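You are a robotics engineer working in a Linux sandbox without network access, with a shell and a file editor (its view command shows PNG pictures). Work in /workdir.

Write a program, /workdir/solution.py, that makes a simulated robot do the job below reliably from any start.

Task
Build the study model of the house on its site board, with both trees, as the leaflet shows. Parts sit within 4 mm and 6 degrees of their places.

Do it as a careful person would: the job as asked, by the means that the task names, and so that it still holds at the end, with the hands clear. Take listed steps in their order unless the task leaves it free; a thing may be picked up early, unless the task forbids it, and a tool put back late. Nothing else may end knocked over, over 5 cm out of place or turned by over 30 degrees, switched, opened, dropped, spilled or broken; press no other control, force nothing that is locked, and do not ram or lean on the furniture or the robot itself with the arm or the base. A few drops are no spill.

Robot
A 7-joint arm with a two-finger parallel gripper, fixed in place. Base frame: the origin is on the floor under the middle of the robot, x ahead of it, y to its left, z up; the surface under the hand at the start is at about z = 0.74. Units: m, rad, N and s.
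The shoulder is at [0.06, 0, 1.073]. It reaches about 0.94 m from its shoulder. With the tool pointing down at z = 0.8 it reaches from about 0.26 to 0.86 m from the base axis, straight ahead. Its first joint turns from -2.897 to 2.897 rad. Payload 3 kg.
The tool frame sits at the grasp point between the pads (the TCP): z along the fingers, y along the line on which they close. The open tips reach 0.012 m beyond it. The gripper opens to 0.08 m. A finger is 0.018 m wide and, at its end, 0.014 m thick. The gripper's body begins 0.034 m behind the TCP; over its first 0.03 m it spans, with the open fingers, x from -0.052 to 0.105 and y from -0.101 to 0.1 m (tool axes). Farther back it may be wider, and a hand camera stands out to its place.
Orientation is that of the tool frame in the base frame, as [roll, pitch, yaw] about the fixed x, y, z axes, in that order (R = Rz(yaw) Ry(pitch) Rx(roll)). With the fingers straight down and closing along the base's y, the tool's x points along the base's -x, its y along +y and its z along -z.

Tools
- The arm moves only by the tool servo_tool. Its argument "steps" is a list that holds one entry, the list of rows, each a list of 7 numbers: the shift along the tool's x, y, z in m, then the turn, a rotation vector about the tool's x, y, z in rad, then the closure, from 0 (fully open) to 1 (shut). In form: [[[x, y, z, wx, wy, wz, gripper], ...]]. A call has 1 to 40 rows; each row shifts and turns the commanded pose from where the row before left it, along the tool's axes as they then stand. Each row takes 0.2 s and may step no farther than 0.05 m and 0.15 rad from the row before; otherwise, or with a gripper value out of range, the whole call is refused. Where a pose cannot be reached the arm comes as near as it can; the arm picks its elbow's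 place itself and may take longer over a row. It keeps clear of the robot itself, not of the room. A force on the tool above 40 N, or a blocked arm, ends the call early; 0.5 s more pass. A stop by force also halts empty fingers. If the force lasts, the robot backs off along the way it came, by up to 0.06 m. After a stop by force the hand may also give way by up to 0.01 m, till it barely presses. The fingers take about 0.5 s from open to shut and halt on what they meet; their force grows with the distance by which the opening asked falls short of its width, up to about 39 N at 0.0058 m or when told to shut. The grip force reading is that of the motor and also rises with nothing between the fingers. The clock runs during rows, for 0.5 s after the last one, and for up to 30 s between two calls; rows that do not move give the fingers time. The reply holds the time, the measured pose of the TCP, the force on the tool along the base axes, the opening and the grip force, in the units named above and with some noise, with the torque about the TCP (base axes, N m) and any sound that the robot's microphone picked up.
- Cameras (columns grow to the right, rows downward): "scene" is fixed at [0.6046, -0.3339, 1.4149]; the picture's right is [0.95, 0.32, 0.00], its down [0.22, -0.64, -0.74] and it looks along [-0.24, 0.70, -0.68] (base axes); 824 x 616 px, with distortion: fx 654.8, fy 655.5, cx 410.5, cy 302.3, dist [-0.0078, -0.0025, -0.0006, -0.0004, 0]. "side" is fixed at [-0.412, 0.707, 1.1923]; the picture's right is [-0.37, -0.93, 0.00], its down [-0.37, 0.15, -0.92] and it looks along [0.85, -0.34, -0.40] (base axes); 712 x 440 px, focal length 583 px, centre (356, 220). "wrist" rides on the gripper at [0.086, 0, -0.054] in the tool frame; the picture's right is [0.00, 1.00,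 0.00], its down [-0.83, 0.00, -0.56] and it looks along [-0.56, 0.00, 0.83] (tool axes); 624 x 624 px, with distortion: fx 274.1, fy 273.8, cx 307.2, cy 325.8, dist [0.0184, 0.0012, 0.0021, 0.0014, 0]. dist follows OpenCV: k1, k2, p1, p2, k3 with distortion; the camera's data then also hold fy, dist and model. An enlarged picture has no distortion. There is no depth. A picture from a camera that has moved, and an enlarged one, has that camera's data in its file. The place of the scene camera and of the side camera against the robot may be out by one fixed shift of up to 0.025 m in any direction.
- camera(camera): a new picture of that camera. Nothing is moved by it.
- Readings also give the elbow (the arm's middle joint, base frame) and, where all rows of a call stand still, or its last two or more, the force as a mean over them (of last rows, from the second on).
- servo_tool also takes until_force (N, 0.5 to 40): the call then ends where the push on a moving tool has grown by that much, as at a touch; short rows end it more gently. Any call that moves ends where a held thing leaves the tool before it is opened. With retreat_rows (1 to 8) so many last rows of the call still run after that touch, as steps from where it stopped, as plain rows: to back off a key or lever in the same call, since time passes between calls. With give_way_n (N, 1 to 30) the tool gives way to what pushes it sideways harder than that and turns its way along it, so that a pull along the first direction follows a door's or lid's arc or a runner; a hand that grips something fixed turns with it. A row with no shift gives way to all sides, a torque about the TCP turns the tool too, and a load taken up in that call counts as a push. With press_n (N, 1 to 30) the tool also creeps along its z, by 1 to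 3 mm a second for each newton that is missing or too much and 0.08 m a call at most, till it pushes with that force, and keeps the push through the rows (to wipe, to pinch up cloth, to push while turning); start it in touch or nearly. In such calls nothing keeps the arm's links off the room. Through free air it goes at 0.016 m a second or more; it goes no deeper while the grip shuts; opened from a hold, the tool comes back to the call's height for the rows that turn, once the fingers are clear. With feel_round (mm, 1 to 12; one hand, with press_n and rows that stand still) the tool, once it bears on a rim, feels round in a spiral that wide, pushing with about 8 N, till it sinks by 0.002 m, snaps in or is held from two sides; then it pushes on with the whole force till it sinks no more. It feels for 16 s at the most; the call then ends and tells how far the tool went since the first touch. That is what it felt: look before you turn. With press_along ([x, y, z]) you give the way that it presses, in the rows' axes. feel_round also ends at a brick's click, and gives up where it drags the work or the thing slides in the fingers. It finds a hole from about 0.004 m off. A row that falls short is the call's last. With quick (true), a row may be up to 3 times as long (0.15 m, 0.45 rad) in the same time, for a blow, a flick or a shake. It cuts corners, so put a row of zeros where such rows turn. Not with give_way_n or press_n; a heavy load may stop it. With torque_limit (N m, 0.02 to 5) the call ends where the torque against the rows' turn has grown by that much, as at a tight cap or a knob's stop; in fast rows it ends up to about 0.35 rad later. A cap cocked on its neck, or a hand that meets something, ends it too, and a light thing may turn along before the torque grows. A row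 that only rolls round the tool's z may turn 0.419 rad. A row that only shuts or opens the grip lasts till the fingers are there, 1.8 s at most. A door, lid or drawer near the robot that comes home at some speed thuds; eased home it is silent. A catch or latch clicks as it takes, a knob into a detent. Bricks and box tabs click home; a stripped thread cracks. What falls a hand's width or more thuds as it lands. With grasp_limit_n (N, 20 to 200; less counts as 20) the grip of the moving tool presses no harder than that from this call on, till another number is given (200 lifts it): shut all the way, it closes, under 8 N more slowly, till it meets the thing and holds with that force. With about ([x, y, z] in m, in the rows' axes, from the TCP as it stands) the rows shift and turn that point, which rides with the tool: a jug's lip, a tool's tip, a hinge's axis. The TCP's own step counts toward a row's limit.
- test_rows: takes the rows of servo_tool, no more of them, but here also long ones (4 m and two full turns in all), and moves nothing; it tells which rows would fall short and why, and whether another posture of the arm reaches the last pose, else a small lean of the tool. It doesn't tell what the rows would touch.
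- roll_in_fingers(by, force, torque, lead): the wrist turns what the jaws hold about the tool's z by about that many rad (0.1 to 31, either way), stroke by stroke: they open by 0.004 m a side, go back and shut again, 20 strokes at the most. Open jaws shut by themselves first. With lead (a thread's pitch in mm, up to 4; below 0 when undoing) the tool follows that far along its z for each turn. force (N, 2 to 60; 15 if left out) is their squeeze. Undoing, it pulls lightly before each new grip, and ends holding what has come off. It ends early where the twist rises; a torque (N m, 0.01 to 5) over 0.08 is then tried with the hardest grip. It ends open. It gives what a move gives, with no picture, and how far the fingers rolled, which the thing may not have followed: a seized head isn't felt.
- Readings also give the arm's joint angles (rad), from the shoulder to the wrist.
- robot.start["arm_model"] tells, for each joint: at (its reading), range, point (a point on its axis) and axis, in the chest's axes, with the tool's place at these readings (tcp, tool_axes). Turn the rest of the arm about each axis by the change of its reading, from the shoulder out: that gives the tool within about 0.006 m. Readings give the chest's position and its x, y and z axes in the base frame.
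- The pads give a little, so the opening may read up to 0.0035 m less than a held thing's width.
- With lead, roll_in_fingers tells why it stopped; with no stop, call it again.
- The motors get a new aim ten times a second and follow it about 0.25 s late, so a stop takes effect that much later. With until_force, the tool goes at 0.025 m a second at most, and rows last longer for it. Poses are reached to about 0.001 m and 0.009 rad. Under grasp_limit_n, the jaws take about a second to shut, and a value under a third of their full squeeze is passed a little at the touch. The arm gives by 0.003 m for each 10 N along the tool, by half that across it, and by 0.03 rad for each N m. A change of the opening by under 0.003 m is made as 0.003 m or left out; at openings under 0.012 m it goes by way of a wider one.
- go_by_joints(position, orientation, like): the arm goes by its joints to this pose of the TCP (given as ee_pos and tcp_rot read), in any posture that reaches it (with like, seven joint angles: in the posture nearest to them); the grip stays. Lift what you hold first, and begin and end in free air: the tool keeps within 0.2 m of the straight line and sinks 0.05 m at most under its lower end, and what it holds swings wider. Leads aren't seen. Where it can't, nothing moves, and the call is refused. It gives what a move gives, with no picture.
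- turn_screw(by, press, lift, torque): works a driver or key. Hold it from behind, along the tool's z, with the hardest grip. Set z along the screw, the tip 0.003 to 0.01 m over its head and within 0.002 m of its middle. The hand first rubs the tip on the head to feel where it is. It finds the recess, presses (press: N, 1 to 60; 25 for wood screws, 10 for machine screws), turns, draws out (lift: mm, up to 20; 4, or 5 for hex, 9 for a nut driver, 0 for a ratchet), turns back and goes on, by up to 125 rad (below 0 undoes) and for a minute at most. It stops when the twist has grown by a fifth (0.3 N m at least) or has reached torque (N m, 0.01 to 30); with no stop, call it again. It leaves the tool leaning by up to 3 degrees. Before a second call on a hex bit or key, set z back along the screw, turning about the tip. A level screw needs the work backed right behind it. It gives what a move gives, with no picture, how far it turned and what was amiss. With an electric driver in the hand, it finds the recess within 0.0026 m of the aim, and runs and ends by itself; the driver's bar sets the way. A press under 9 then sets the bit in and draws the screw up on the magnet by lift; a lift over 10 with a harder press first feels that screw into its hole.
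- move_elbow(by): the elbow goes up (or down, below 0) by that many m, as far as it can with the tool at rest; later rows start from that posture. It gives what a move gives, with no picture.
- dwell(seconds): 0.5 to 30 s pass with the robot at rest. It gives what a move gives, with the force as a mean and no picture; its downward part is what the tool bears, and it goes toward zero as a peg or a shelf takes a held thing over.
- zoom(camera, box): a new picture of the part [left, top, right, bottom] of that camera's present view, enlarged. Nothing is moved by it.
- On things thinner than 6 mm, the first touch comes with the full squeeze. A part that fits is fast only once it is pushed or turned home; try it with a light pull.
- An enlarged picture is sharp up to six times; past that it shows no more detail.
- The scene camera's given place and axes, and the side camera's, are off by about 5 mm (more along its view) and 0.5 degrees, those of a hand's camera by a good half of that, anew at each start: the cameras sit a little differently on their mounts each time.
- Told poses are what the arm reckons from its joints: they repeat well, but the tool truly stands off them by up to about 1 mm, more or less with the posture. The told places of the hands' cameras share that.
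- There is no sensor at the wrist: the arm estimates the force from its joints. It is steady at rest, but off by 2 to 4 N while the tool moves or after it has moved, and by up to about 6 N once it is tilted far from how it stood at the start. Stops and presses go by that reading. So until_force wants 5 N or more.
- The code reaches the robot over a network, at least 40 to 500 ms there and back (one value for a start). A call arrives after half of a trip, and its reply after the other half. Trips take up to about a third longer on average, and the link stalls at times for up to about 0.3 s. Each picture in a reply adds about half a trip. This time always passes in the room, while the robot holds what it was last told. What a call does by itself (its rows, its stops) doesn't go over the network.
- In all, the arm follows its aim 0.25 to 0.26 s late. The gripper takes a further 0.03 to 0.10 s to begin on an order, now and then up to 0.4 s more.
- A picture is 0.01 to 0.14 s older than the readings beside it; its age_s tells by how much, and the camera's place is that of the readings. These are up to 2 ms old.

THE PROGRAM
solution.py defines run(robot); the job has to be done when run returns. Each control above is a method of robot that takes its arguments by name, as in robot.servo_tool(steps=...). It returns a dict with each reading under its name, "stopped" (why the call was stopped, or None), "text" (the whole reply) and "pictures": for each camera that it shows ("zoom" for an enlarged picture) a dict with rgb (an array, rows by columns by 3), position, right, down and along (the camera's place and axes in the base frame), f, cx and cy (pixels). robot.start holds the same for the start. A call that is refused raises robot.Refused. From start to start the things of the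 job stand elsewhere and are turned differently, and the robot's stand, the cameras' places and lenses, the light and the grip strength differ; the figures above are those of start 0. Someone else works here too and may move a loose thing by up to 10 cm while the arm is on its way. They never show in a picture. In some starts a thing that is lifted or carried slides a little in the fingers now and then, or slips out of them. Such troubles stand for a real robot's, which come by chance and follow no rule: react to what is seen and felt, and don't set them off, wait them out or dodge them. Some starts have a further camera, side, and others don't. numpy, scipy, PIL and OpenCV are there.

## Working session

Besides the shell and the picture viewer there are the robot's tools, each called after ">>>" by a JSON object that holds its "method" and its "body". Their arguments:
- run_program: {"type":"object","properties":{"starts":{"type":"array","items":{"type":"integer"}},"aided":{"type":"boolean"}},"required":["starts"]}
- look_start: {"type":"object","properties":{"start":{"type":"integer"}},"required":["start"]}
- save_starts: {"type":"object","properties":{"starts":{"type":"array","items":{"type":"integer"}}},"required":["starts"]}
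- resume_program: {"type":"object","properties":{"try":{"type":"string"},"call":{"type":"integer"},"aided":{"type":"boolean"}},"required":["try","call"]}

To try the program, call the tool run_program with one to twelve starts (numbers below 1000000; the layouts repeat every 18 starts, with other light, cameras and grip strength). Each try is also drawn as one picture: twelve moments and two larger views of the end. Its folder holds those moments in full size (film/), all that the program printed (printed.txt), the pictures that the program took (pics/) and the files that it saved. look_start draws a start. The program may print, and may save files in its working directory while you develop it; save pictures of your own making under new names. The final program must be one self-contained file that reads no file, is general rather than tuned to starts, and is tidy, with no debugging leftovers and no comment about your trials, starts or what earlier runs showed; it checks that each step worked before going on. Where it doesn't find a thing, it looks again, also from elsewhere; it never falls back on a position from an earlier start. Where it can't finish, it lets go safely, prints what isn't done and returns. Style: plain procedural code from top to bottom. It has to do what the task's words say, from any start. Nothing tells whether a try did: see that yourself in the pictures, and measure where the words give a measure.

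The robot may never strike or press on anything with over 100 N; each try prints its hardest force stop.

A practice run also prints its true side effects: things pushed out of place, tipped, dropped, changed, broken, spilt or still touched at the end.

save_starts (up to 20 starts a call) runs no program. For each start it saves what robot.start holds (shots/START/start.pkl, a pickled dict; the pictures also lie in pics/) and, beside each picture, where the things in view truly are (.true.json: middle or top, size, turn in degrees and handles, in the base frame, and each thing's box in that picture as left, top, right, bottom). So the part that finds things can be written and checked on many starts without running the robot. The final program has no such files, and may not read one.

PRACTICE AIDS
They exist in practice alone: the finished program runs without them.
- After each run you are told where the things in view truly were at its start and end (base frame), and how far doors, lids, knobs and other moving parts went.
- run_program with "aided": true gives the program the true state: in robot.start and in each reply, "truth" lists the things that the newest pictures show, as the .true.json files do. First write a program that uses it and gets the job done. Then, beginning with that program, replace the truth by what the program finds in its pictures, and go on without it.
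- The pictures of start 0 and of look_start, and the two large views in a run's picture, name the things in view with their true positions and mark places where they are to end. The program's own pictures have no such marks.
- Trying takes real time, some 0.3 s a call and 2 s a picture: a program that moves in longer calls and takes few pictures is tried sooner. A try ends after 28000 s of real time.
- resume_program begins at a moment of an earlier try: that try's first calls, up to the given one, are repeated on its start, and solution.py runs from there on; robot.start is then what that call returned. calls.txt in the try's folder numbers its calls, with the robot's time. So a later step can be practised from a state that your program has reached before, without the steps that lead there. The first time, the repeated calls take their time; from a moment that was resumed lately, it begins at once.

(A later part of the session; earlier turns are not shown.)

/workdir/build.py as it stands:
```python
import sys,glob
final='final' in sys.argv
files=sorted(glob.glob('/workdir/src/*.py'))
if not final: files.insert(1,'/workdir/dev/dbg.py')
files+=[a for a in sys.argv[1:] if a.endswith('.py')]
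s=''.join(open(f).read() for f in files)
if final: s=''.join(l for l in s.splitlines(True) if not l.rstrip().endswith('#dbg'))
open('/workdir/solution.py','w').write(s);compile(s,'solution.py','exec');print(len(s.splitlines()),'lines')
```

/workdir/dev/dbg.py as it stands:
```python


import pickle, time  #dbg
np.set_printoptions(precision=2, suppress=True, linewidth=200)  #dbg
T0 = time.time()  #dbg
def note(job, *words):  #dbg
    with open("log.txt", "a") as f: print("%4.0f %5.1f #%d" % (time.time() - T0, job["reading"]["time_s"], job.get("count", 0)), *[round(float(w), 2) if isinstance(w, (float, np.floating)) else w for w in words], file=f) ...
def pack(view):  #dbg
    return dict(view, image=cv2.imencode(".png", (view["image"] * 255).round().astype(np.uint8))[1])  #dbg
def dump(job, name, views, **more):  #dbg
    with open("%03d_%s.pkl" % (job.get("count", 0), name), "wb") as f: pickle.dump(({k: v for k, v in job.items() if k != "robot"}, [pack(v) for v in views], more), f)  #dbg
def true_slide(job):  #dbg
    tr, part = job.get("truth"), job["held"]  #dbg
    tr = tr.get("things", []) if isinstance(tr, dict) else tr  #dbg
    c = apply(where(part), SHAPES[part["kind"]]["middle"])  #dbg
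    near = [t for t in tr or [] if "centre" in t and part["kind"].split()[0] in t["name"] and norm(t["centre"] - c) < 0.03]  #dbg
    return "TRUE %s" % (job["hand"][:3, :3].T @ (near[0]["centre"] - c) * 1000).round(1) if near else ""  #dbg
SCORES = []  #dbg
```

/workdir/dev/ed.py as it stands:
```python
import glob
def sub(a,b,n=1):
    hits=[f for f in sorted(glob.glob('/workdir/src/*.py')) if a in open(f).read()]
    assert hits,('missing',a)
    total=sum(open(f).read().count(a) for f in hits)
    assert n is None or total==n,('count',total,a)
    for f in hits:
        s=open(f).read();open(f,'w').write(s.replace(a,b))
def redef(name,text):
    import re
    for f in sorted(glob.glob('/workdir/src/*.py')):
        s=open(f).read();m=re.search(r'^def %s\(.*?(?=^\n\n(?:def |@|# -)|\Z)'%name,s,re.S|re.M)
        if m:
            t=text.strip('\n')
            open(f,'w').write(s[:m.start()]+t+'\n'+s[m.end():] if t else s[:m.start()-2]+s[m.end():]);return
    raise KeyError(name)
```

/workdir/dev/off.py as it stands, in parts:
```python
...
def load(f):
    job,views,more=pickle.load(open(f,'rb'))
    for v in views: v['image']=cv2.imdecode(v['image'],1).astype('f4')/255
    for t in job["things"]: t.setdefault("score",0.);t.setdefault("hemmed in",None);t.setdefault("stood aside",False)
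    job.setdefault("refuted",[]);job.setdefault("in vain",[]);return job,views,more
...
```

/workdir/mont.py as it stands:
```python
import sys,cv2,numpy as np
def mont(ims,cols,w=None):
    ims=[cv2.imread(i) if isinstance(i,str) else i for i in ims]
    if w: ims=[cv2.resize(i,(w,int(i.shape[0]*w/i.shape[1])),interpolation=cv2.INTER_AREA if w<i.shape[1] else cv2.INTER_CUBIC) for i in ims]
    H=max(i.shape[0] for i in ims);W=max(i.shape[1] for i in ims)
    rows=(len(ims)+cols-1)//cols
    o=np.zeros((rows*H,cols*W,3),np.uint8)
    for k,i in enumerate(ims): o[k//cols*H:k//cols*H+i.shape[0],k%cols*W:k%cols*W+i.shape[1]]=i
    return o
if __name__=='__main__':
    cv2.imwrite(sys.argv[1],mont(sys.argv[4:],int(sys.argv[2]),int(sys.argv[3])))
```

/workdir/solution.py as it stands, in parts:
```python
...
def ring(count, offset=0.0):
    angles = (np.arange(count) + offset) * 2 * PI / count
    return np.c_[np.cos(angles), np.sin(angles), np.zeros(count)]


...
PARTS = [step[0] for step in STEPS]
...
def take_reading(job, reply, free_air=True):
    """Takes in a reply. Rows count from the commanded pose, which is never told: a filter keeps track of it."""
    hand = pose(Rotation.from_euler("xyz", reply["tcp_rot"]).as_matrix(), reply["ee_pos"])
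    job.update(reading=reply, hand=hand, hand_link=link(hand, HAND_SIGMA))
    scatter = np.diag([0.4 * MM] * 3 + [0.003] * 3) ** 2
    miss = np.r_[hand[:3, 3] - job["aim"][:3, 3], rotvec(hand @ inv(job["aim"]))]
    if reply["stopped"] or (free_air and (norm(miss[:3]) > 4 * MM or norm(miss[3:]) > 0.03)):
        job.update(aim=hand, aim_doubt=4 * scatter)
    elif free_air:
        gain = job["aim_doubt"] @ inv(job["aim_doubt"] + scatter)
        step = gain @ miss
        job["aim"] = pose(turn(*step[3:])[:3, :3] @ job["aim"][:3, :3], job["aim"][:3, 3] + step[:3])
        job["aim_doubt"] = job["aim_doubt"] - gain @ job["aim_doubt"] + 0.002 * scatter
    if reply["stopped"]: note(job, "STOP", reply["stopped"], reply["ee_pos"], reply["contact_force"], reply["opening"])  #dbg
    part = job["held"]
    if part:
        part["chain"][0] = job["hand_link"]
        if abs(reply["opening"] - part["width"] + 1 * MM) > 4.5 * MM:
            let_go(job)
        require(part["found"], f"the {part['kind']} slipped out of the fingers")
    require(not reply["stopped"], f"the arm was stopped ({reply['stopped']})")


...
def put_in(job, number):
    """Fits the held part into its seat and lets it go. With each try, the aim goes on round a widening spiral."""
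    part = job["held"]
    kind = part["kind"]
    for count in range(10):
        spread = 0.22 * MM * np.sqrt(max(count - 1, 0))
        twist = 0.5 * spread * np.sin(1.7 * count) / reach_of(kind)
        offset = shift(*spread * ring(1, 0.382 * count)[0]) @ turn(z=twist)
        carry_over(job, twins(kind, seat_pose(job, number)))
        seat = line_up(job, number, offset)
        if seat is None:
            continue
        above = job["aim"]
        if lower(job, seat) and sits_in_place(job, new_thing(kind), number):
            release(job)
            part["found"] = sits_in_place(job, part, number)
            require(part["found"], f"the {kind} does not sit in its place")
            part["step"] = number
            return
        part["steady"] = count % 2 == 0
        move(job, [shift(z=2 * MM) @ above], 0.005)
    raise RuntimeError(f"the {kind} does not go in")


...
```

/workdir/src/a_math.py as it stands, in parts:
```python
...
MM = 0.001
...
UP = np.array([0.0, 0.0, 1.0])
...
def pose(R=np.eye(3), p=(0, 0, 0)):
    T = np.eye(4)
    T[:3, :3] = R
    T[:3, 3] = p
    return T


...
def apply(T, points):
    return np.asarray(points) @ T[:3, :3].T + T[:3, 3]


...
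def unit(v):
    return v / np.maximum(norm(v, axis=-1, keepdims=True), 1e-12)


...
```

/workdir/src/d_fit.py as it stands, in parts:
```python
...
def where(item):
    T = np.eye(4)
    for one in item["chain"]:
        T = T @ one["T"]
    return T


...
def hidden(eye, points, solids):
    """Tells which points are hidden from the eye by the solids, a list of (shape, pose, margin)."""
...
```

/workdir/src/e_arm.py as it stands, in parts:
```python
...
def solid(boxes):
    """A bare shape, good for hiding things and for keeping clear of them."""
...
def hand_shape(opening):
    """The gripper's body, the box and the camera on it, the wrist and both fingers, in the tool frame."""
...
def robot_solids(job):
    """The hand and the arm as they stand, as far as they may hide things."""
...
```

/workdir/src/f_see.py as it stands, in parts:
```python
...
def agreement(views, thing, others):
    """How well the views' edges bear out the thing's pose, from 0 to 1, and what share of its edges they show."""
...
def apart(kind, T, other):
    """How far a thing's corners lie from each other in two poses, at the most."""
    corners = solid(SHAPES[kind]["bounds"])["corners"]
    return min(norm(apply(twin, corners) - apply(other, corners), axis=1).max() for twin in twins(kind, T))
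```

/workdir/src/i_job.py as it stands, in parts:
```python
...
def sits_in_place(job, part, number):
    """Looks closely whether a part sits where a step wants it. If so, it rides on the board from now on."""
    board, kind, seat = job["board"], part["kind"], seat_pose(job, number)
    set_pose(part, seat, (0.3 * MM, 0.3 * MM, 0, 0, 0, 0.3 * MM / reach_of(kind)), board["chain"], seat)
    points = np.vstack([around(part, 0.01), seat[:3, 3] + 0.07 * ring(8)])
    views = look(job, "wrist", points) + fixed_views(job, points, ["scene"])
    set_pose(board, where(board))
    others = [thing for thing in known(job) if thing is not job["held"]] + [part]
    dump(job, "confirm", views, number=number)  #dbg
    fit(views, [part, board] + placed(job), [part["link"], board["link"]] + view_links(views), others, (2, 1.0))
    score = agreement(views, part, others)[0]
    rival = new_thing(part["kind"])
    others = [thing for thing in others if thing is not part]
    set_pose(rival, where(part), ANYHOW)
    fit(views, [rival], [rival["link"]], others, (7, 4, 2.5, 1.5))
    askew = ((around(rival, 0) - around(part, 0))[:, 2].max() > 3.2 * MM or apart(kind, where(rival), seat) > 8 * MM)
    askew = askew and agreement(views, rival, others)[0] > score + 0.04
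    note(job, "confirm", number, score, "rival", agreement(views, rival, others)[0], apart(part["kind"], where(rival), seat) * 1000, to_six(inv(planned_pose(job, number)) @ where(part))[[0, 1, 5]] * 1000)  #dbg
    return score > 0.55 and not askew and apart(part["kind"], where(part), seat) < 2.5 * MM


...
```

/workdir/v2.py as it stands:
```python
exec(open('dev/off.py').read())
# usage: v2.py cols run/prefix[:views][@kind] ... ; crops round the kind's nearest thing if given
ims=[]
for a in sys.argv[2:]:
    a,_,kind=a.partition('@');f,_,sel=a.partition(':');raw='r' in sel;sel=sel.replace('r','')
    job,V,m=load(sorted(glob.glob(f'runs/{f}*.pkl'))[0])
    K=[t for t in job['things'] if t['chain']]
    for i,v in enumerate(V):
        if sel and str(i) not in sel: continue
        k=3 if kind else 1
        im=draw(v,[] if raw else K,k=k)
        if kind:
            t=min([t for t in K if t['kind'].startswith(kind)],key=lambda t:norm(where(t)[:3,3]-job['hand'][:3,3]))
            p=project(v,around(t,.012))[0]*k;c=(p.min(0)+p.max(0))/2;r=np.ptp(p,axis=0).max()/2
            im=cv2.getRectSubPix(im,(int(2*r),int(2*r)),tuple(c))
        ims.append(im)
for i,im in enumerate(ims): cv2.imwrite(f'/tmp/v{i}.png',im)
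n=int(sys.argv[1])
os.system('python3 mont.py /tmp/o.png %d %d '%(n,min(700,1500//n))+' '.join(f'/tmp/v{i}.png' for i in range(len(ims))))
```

```bash
cd /workdir && awk '/step 2 /{f=1} /step 3 /{f=0} f' runs/049_start305/log.txt | grep -E "confirm|lower|step" | cut -c1-80 | tr '\n' ';' | sed -E 's/ +[0-9]+ [0-9.]+ #/#/g; s/ 4.0:[^;]*//g'; echo; for s in 302 306 311; do grep -E "confirm 1[23] " runs/049_start$s/log.txt | cut -c12-80 | tr '\n' ';'; echo; done; grep -h "follow roof" runs/049_start30[03]/log.txt | cut -c1-120; python3 v2.py 4 049_start305/$(ls runs/049_start305 | grep confirm | sed -n 6p | cut -c1-11)@window
```

```text
#45 === step 2 window wall 1;#52 lower 15.41 left -0.09;#54 confirm 2 0.53 rival 0.54 0.7 [0.07 0.12 0.79];#68 lower 15.79 left 0.09;#70 confirm 2 0.52 rival 0.53 0.82 [ 0.03 -0.01  0.35];#77 lower 16.03 left -0.07;#79 confirm 2 0.54 rival 0.54 1.0 [0.02 0.16 1.39];#86 lower 16.03 left 0.03;#88 confirm 2 0.52 rival 0.51 0.69 [-0.06  0.14  1.66];#102 lower 15.19 left 0.19;#104 confirm 2 0.53 rival 0.52 0.63 [-0.03  0.17  2.15];#108 lower 15.85 left -0.15;#110 confirm 2 0.51 rival 0.52 0.9 [ 0.06 -0.1  -2.59];#121 lower 15.73 left -0.27;#123 confirm 2 0.52 rival 0.53 0.46 [-0.02  0.13  2.25];#123 === step 2 window wall 2;#127 lower 14.73 left 0.03;#135 lower 15.59 left -0.21;#137 confirm 2 0.55 rival 0.56 0.6 [0.03 0.28 2.95];#139 confirm 2 0.94 rival 0.94 0.68 [-0.26  0.25  0.86];
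#209 confirm 12 0.74 rival 0.9 5.11 [-0.43  0.14 -2.37];#222 confirm 12 0.85 rival 0.9 1.05 [-0.09  0.25 -1.38];#224 confirm 12 0.95 rival 0.99 0.57 [-0.14  0.61  1.47];#233 confirm 13 0.91 rival 0.93 1.02 [ 0.02  0.96 -1.65];#235 confirm 13 0.97 rival 0.98 0.81 [ 0.01  0.87 -2.19];
#183 confirm 12 0.76 rival 0.98 4.26 [-0.01 -0.9  -2.59];#192 confirm 12 0.95 rival 0.98 0.51 [ 0.   -0.93 -1.46];#194 confirm 12 0.99 rival 0.99 0.68 [-0.1  -0.99 -0.09];#203 confirm 13 0.95 rival 0.93 0.64 [ 0.16 -1.04 -1.95];#205 confirm 13 0.98 rival 0.98 0.54 [ 0.19 -1.03 -1.63];
#183 confirm 12 0.85 rival 0.86 0.88 [-0.05  0.81  1.72];#185 confirm 12 0.96 rival 0.96 0.46 [0.09 0.46 2.81];#194 confirm 13 0.81 rival 0.86 3.85 [-0.1   0.95  4.3 ];#203 confirm 13 0.92 rival 0.89 0.64 [0.09 0.91 2.62];#205 confirm 13 0.93 rival 0.94 0.38 [0.   0.76 1.98];
1649 1138.4 #289 follow roof 0.88 [-1.85  0.98 -0.31  0.27 -3.4   0.57]
1650 1140.1 #290 follow roof 0.22 [  1.39   2.33  -0.     0.01  -1.29 -11.01]
1734 1204.0 #299 follow roof 0.94 [ 0.57 -0.72  0.64 -0.16 -0.93 -2.02]
1518 1283.5 #244 follow roof 0.21 [-0.53  0.29  0.17  0.1  -0.05 -1.27]
1546 1324.2 #253 follow roof 0.98 [-0.51 -0.13 -0.3   1.74  5.57 -2.06]
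```

View /tmp/o.png

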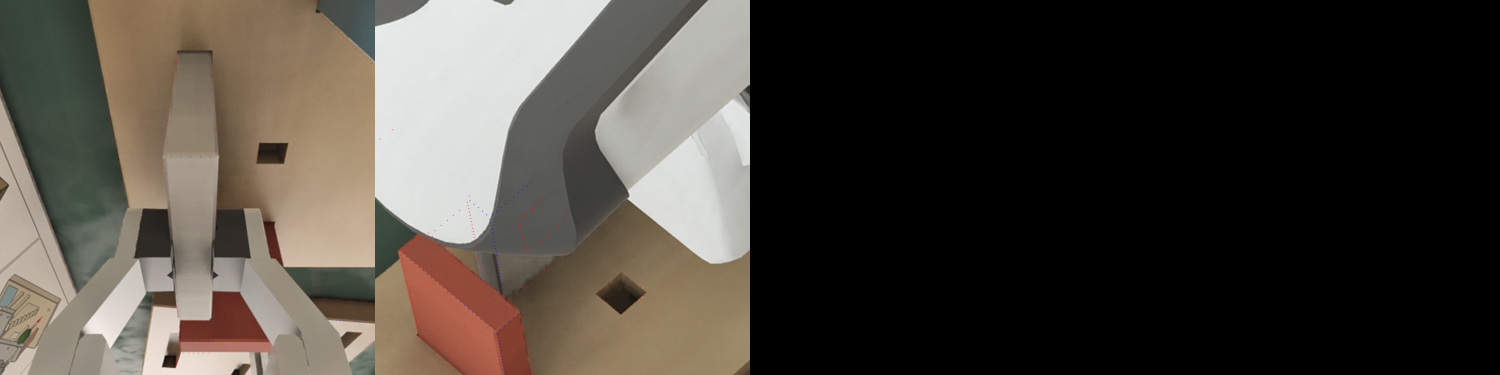

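```bash
cd /workdir && cat > /tmp/e9.py <<'E'
exec(open('/workdir/dev/ed.py').read())
redef('robot_solids','''def robot_solids(job):
    """The hand and the arm as they stand, as far as they may hide things. The forearm bulges to one side."""
    elbow, flange, axis = np.array(job["reading"]["elbow"]), apply(job["hand"], -0.21 * UP), job["hand"][:3, 2]
    wrist = flange + 0.088 * unit(np.cross(np.cross(axis, elbow - flange), axis))
    joints = [job["shoulder"] - 0.35 * UP, job["shoulder"], elbow, wrist, flange]
    solids = [(hand_shape(round(job["reading"]["opening"], 3)), job["hand"], 1 * MM)]
    hinge = unit(np.cross(axis, elbow - flange))
    for start, end, bulge in zip(joints, joints[1:], (0.085, 0.085, 0.135, 0.085)):
        along = unit(end - start)
        side = unit(hinge - along * (hinge @ along))
        limb = solid([-0.085, -0.075, -0.05, bulge, 0.075, norm(end - start) + 0.055])
        solids.append((limb, pose(np.c_[side, np.cross(along, side), along], start), 1 * MM))
    return solids
''')
E
python3 /tmp/e9.py; cat > t62.py <<'E'
exec(open('dev/off.py').read())
def mask(view,S):
    r,c=np.mgrid[2:view["size"][0]:4,2:view["size"][1]:4]
    rays=np.c_[(np.c_[c.ravel(),r.ravel()]-view["centre"])/view["f"],np.ones(r.size)]
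    return cv2.resize(hidden(where(view)[:3,3],apply(where(view),2*rays),S).reshape(r.shape).astype('f4'),view['size'][::-1])>.4
fs=['049_start305/052_gauge','048_start247/074_gauge','049_start310/047_ready','048_start247/057_gauge','049_start305/017_survey','049_start310/053_lost','049_start307/209_review','049_start311/017_survey']
n=0
for f in fs:
    g=glob.glob(f'runs/{f}*')
    if not g: continue
    job,V,m=load(g[0]);v=[v for v in V if v['name']=='scene'][-1]
    im=(v['image'][...,::-1]*255).astype('u1').copy()
    for S,c in((v['robot'],(0,0,255)),(robot_solids(job),(0,255,0))):
        cv2.drawContours(im,cv2.findContours(mask(v,S).astype('u1'),cv2.RETR_LIST,cv2.CHAIN_APPROX_NONE)[0],-1,c,2)
    cv2.imwrite(f'/tmp/v{n}.png',im);n+=1
os.system('python3 mont.py /tmp/o.png 4 380 '+' '.join(f'/tmp/v{i}.png' for i in range(n)))
E
python3 t62.py
```

```text
(no output)
```

View /tmp/o.png

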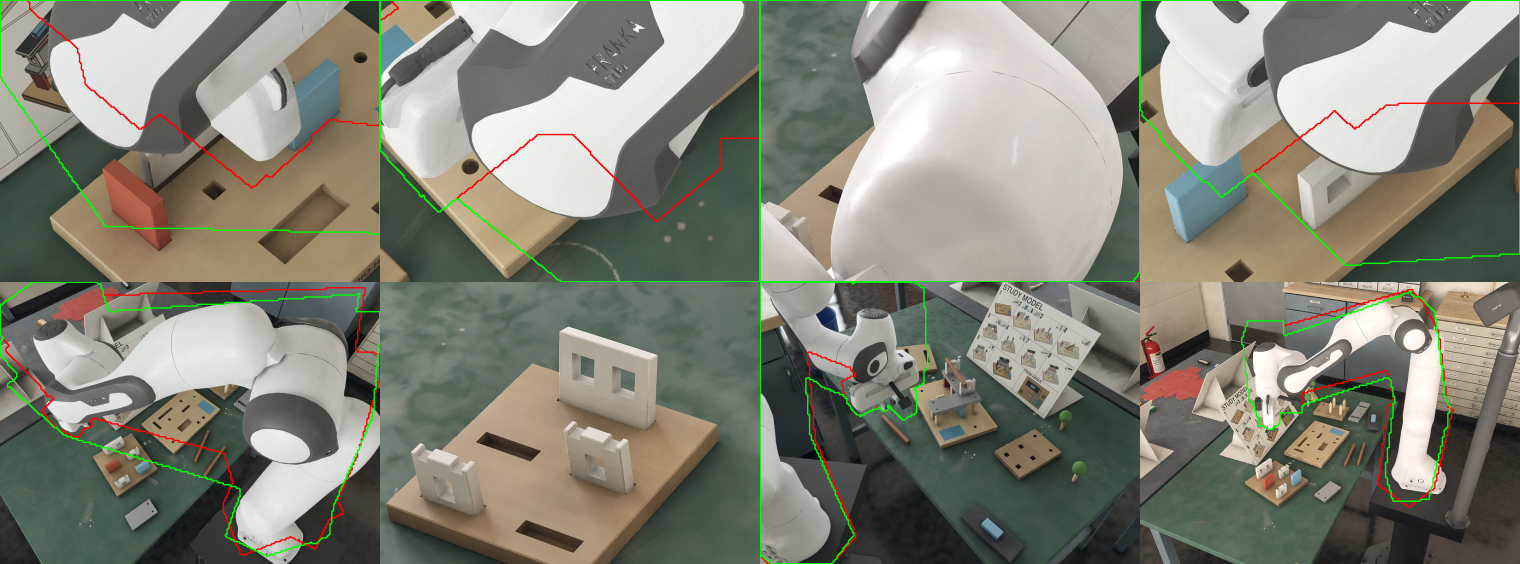

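```bash
cd /workdir && cat > /tmp/e10.py <<'E'
exec(open('/workdir/dev/ed.py').read())
redef('robot_solids','''def robot_solids(job):
    """The hand and the arm as they stand, as far as they may hide things. The forearm bulges to one side."""
    elbow, flange, axis = np.array(job["reading"]["elbow"]), apply(job["hand"], -0.21 * UP), job["hand"][:3, 2]
    hinge = unit(np.cross(axis, elbow - flange))
    joints = [job["shoulder"] - 0.35 * UP, job["shoulder"], elbow, flange + 0.088 * np.cross(hinge, axis)]
    sections = [(0.085, 0.085, 0.085), (0.1, 0.085, 0.085), (0.065, 0.125, 0.055)]
    solids = [(hand_shape(round(job["reading"]["opening"], 3)), job["hand"], 1 * MM)]
    for start, end, (left, right, half) in zip(joints, joints[1:], sections):
        along = unit(end - start)
        side = unit(hinge - along * (hinge @ along))
        limb = solid([-left, -half, -0.05, right, half, norm(end - start) + 0.042])
        solids.append((limb, pose(np.c_[side, np.cross(along, side), along], start), 1 * MM))
    return solids
''')
sub('''    return score > 0.55 and not askew and apart(part["kind"], where(part), seat) < 2.5 * MM
''','''    plain = any(fits > 0.8 and seen > 0.1 for fits, seen in (agreement([view], part, others) for view in views))
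    return (score > 0.55 or plain) and not askew and apart(kind, where(part), seat) < 2.5 * MM
''')
E
python3 /tmp/e10.py; python3 t62.py
```

```text
(no output)
```

View /tmp/o.png

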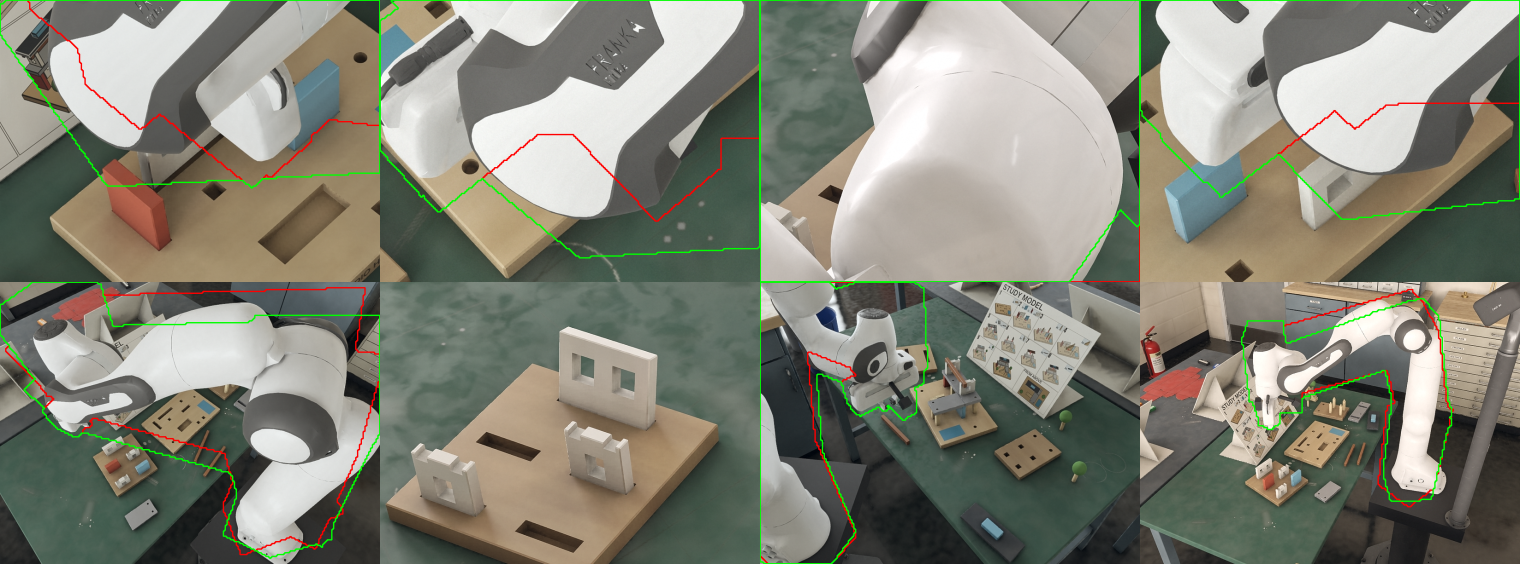

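```bash
cd /workdir && cat > /tmp/e11.py <<'E'
exec(open('/workdir/dev/ed.py').read())
sub('(left, right, half) in zip(joints','(left, right, under) in zip(joints')
sub('solid([-left, -half, -0.05, right, half, norm','solid([-left, -under, -0.05, right, 0.085, norm')
sub('''    part = job["held"]
    kind = part["kind"]
    for count in range(10):
        spread = 0.22 * MM''','''    part, kind, phase = job["held"], PARTS[number], np.random.uniform()
    for count in range(12):
        spread = 0.25 * MM''')
sub('ring(1, 0.382 * count)','ring(1, phase + 0.382 * count)')
E
python3 /tmp/e11.py; python3 build.py final; awk 'length>120{print FILENAME":"FNR": "length}' solution.py; python3 build.py
```

```text
2004 lines
2062 lines
```

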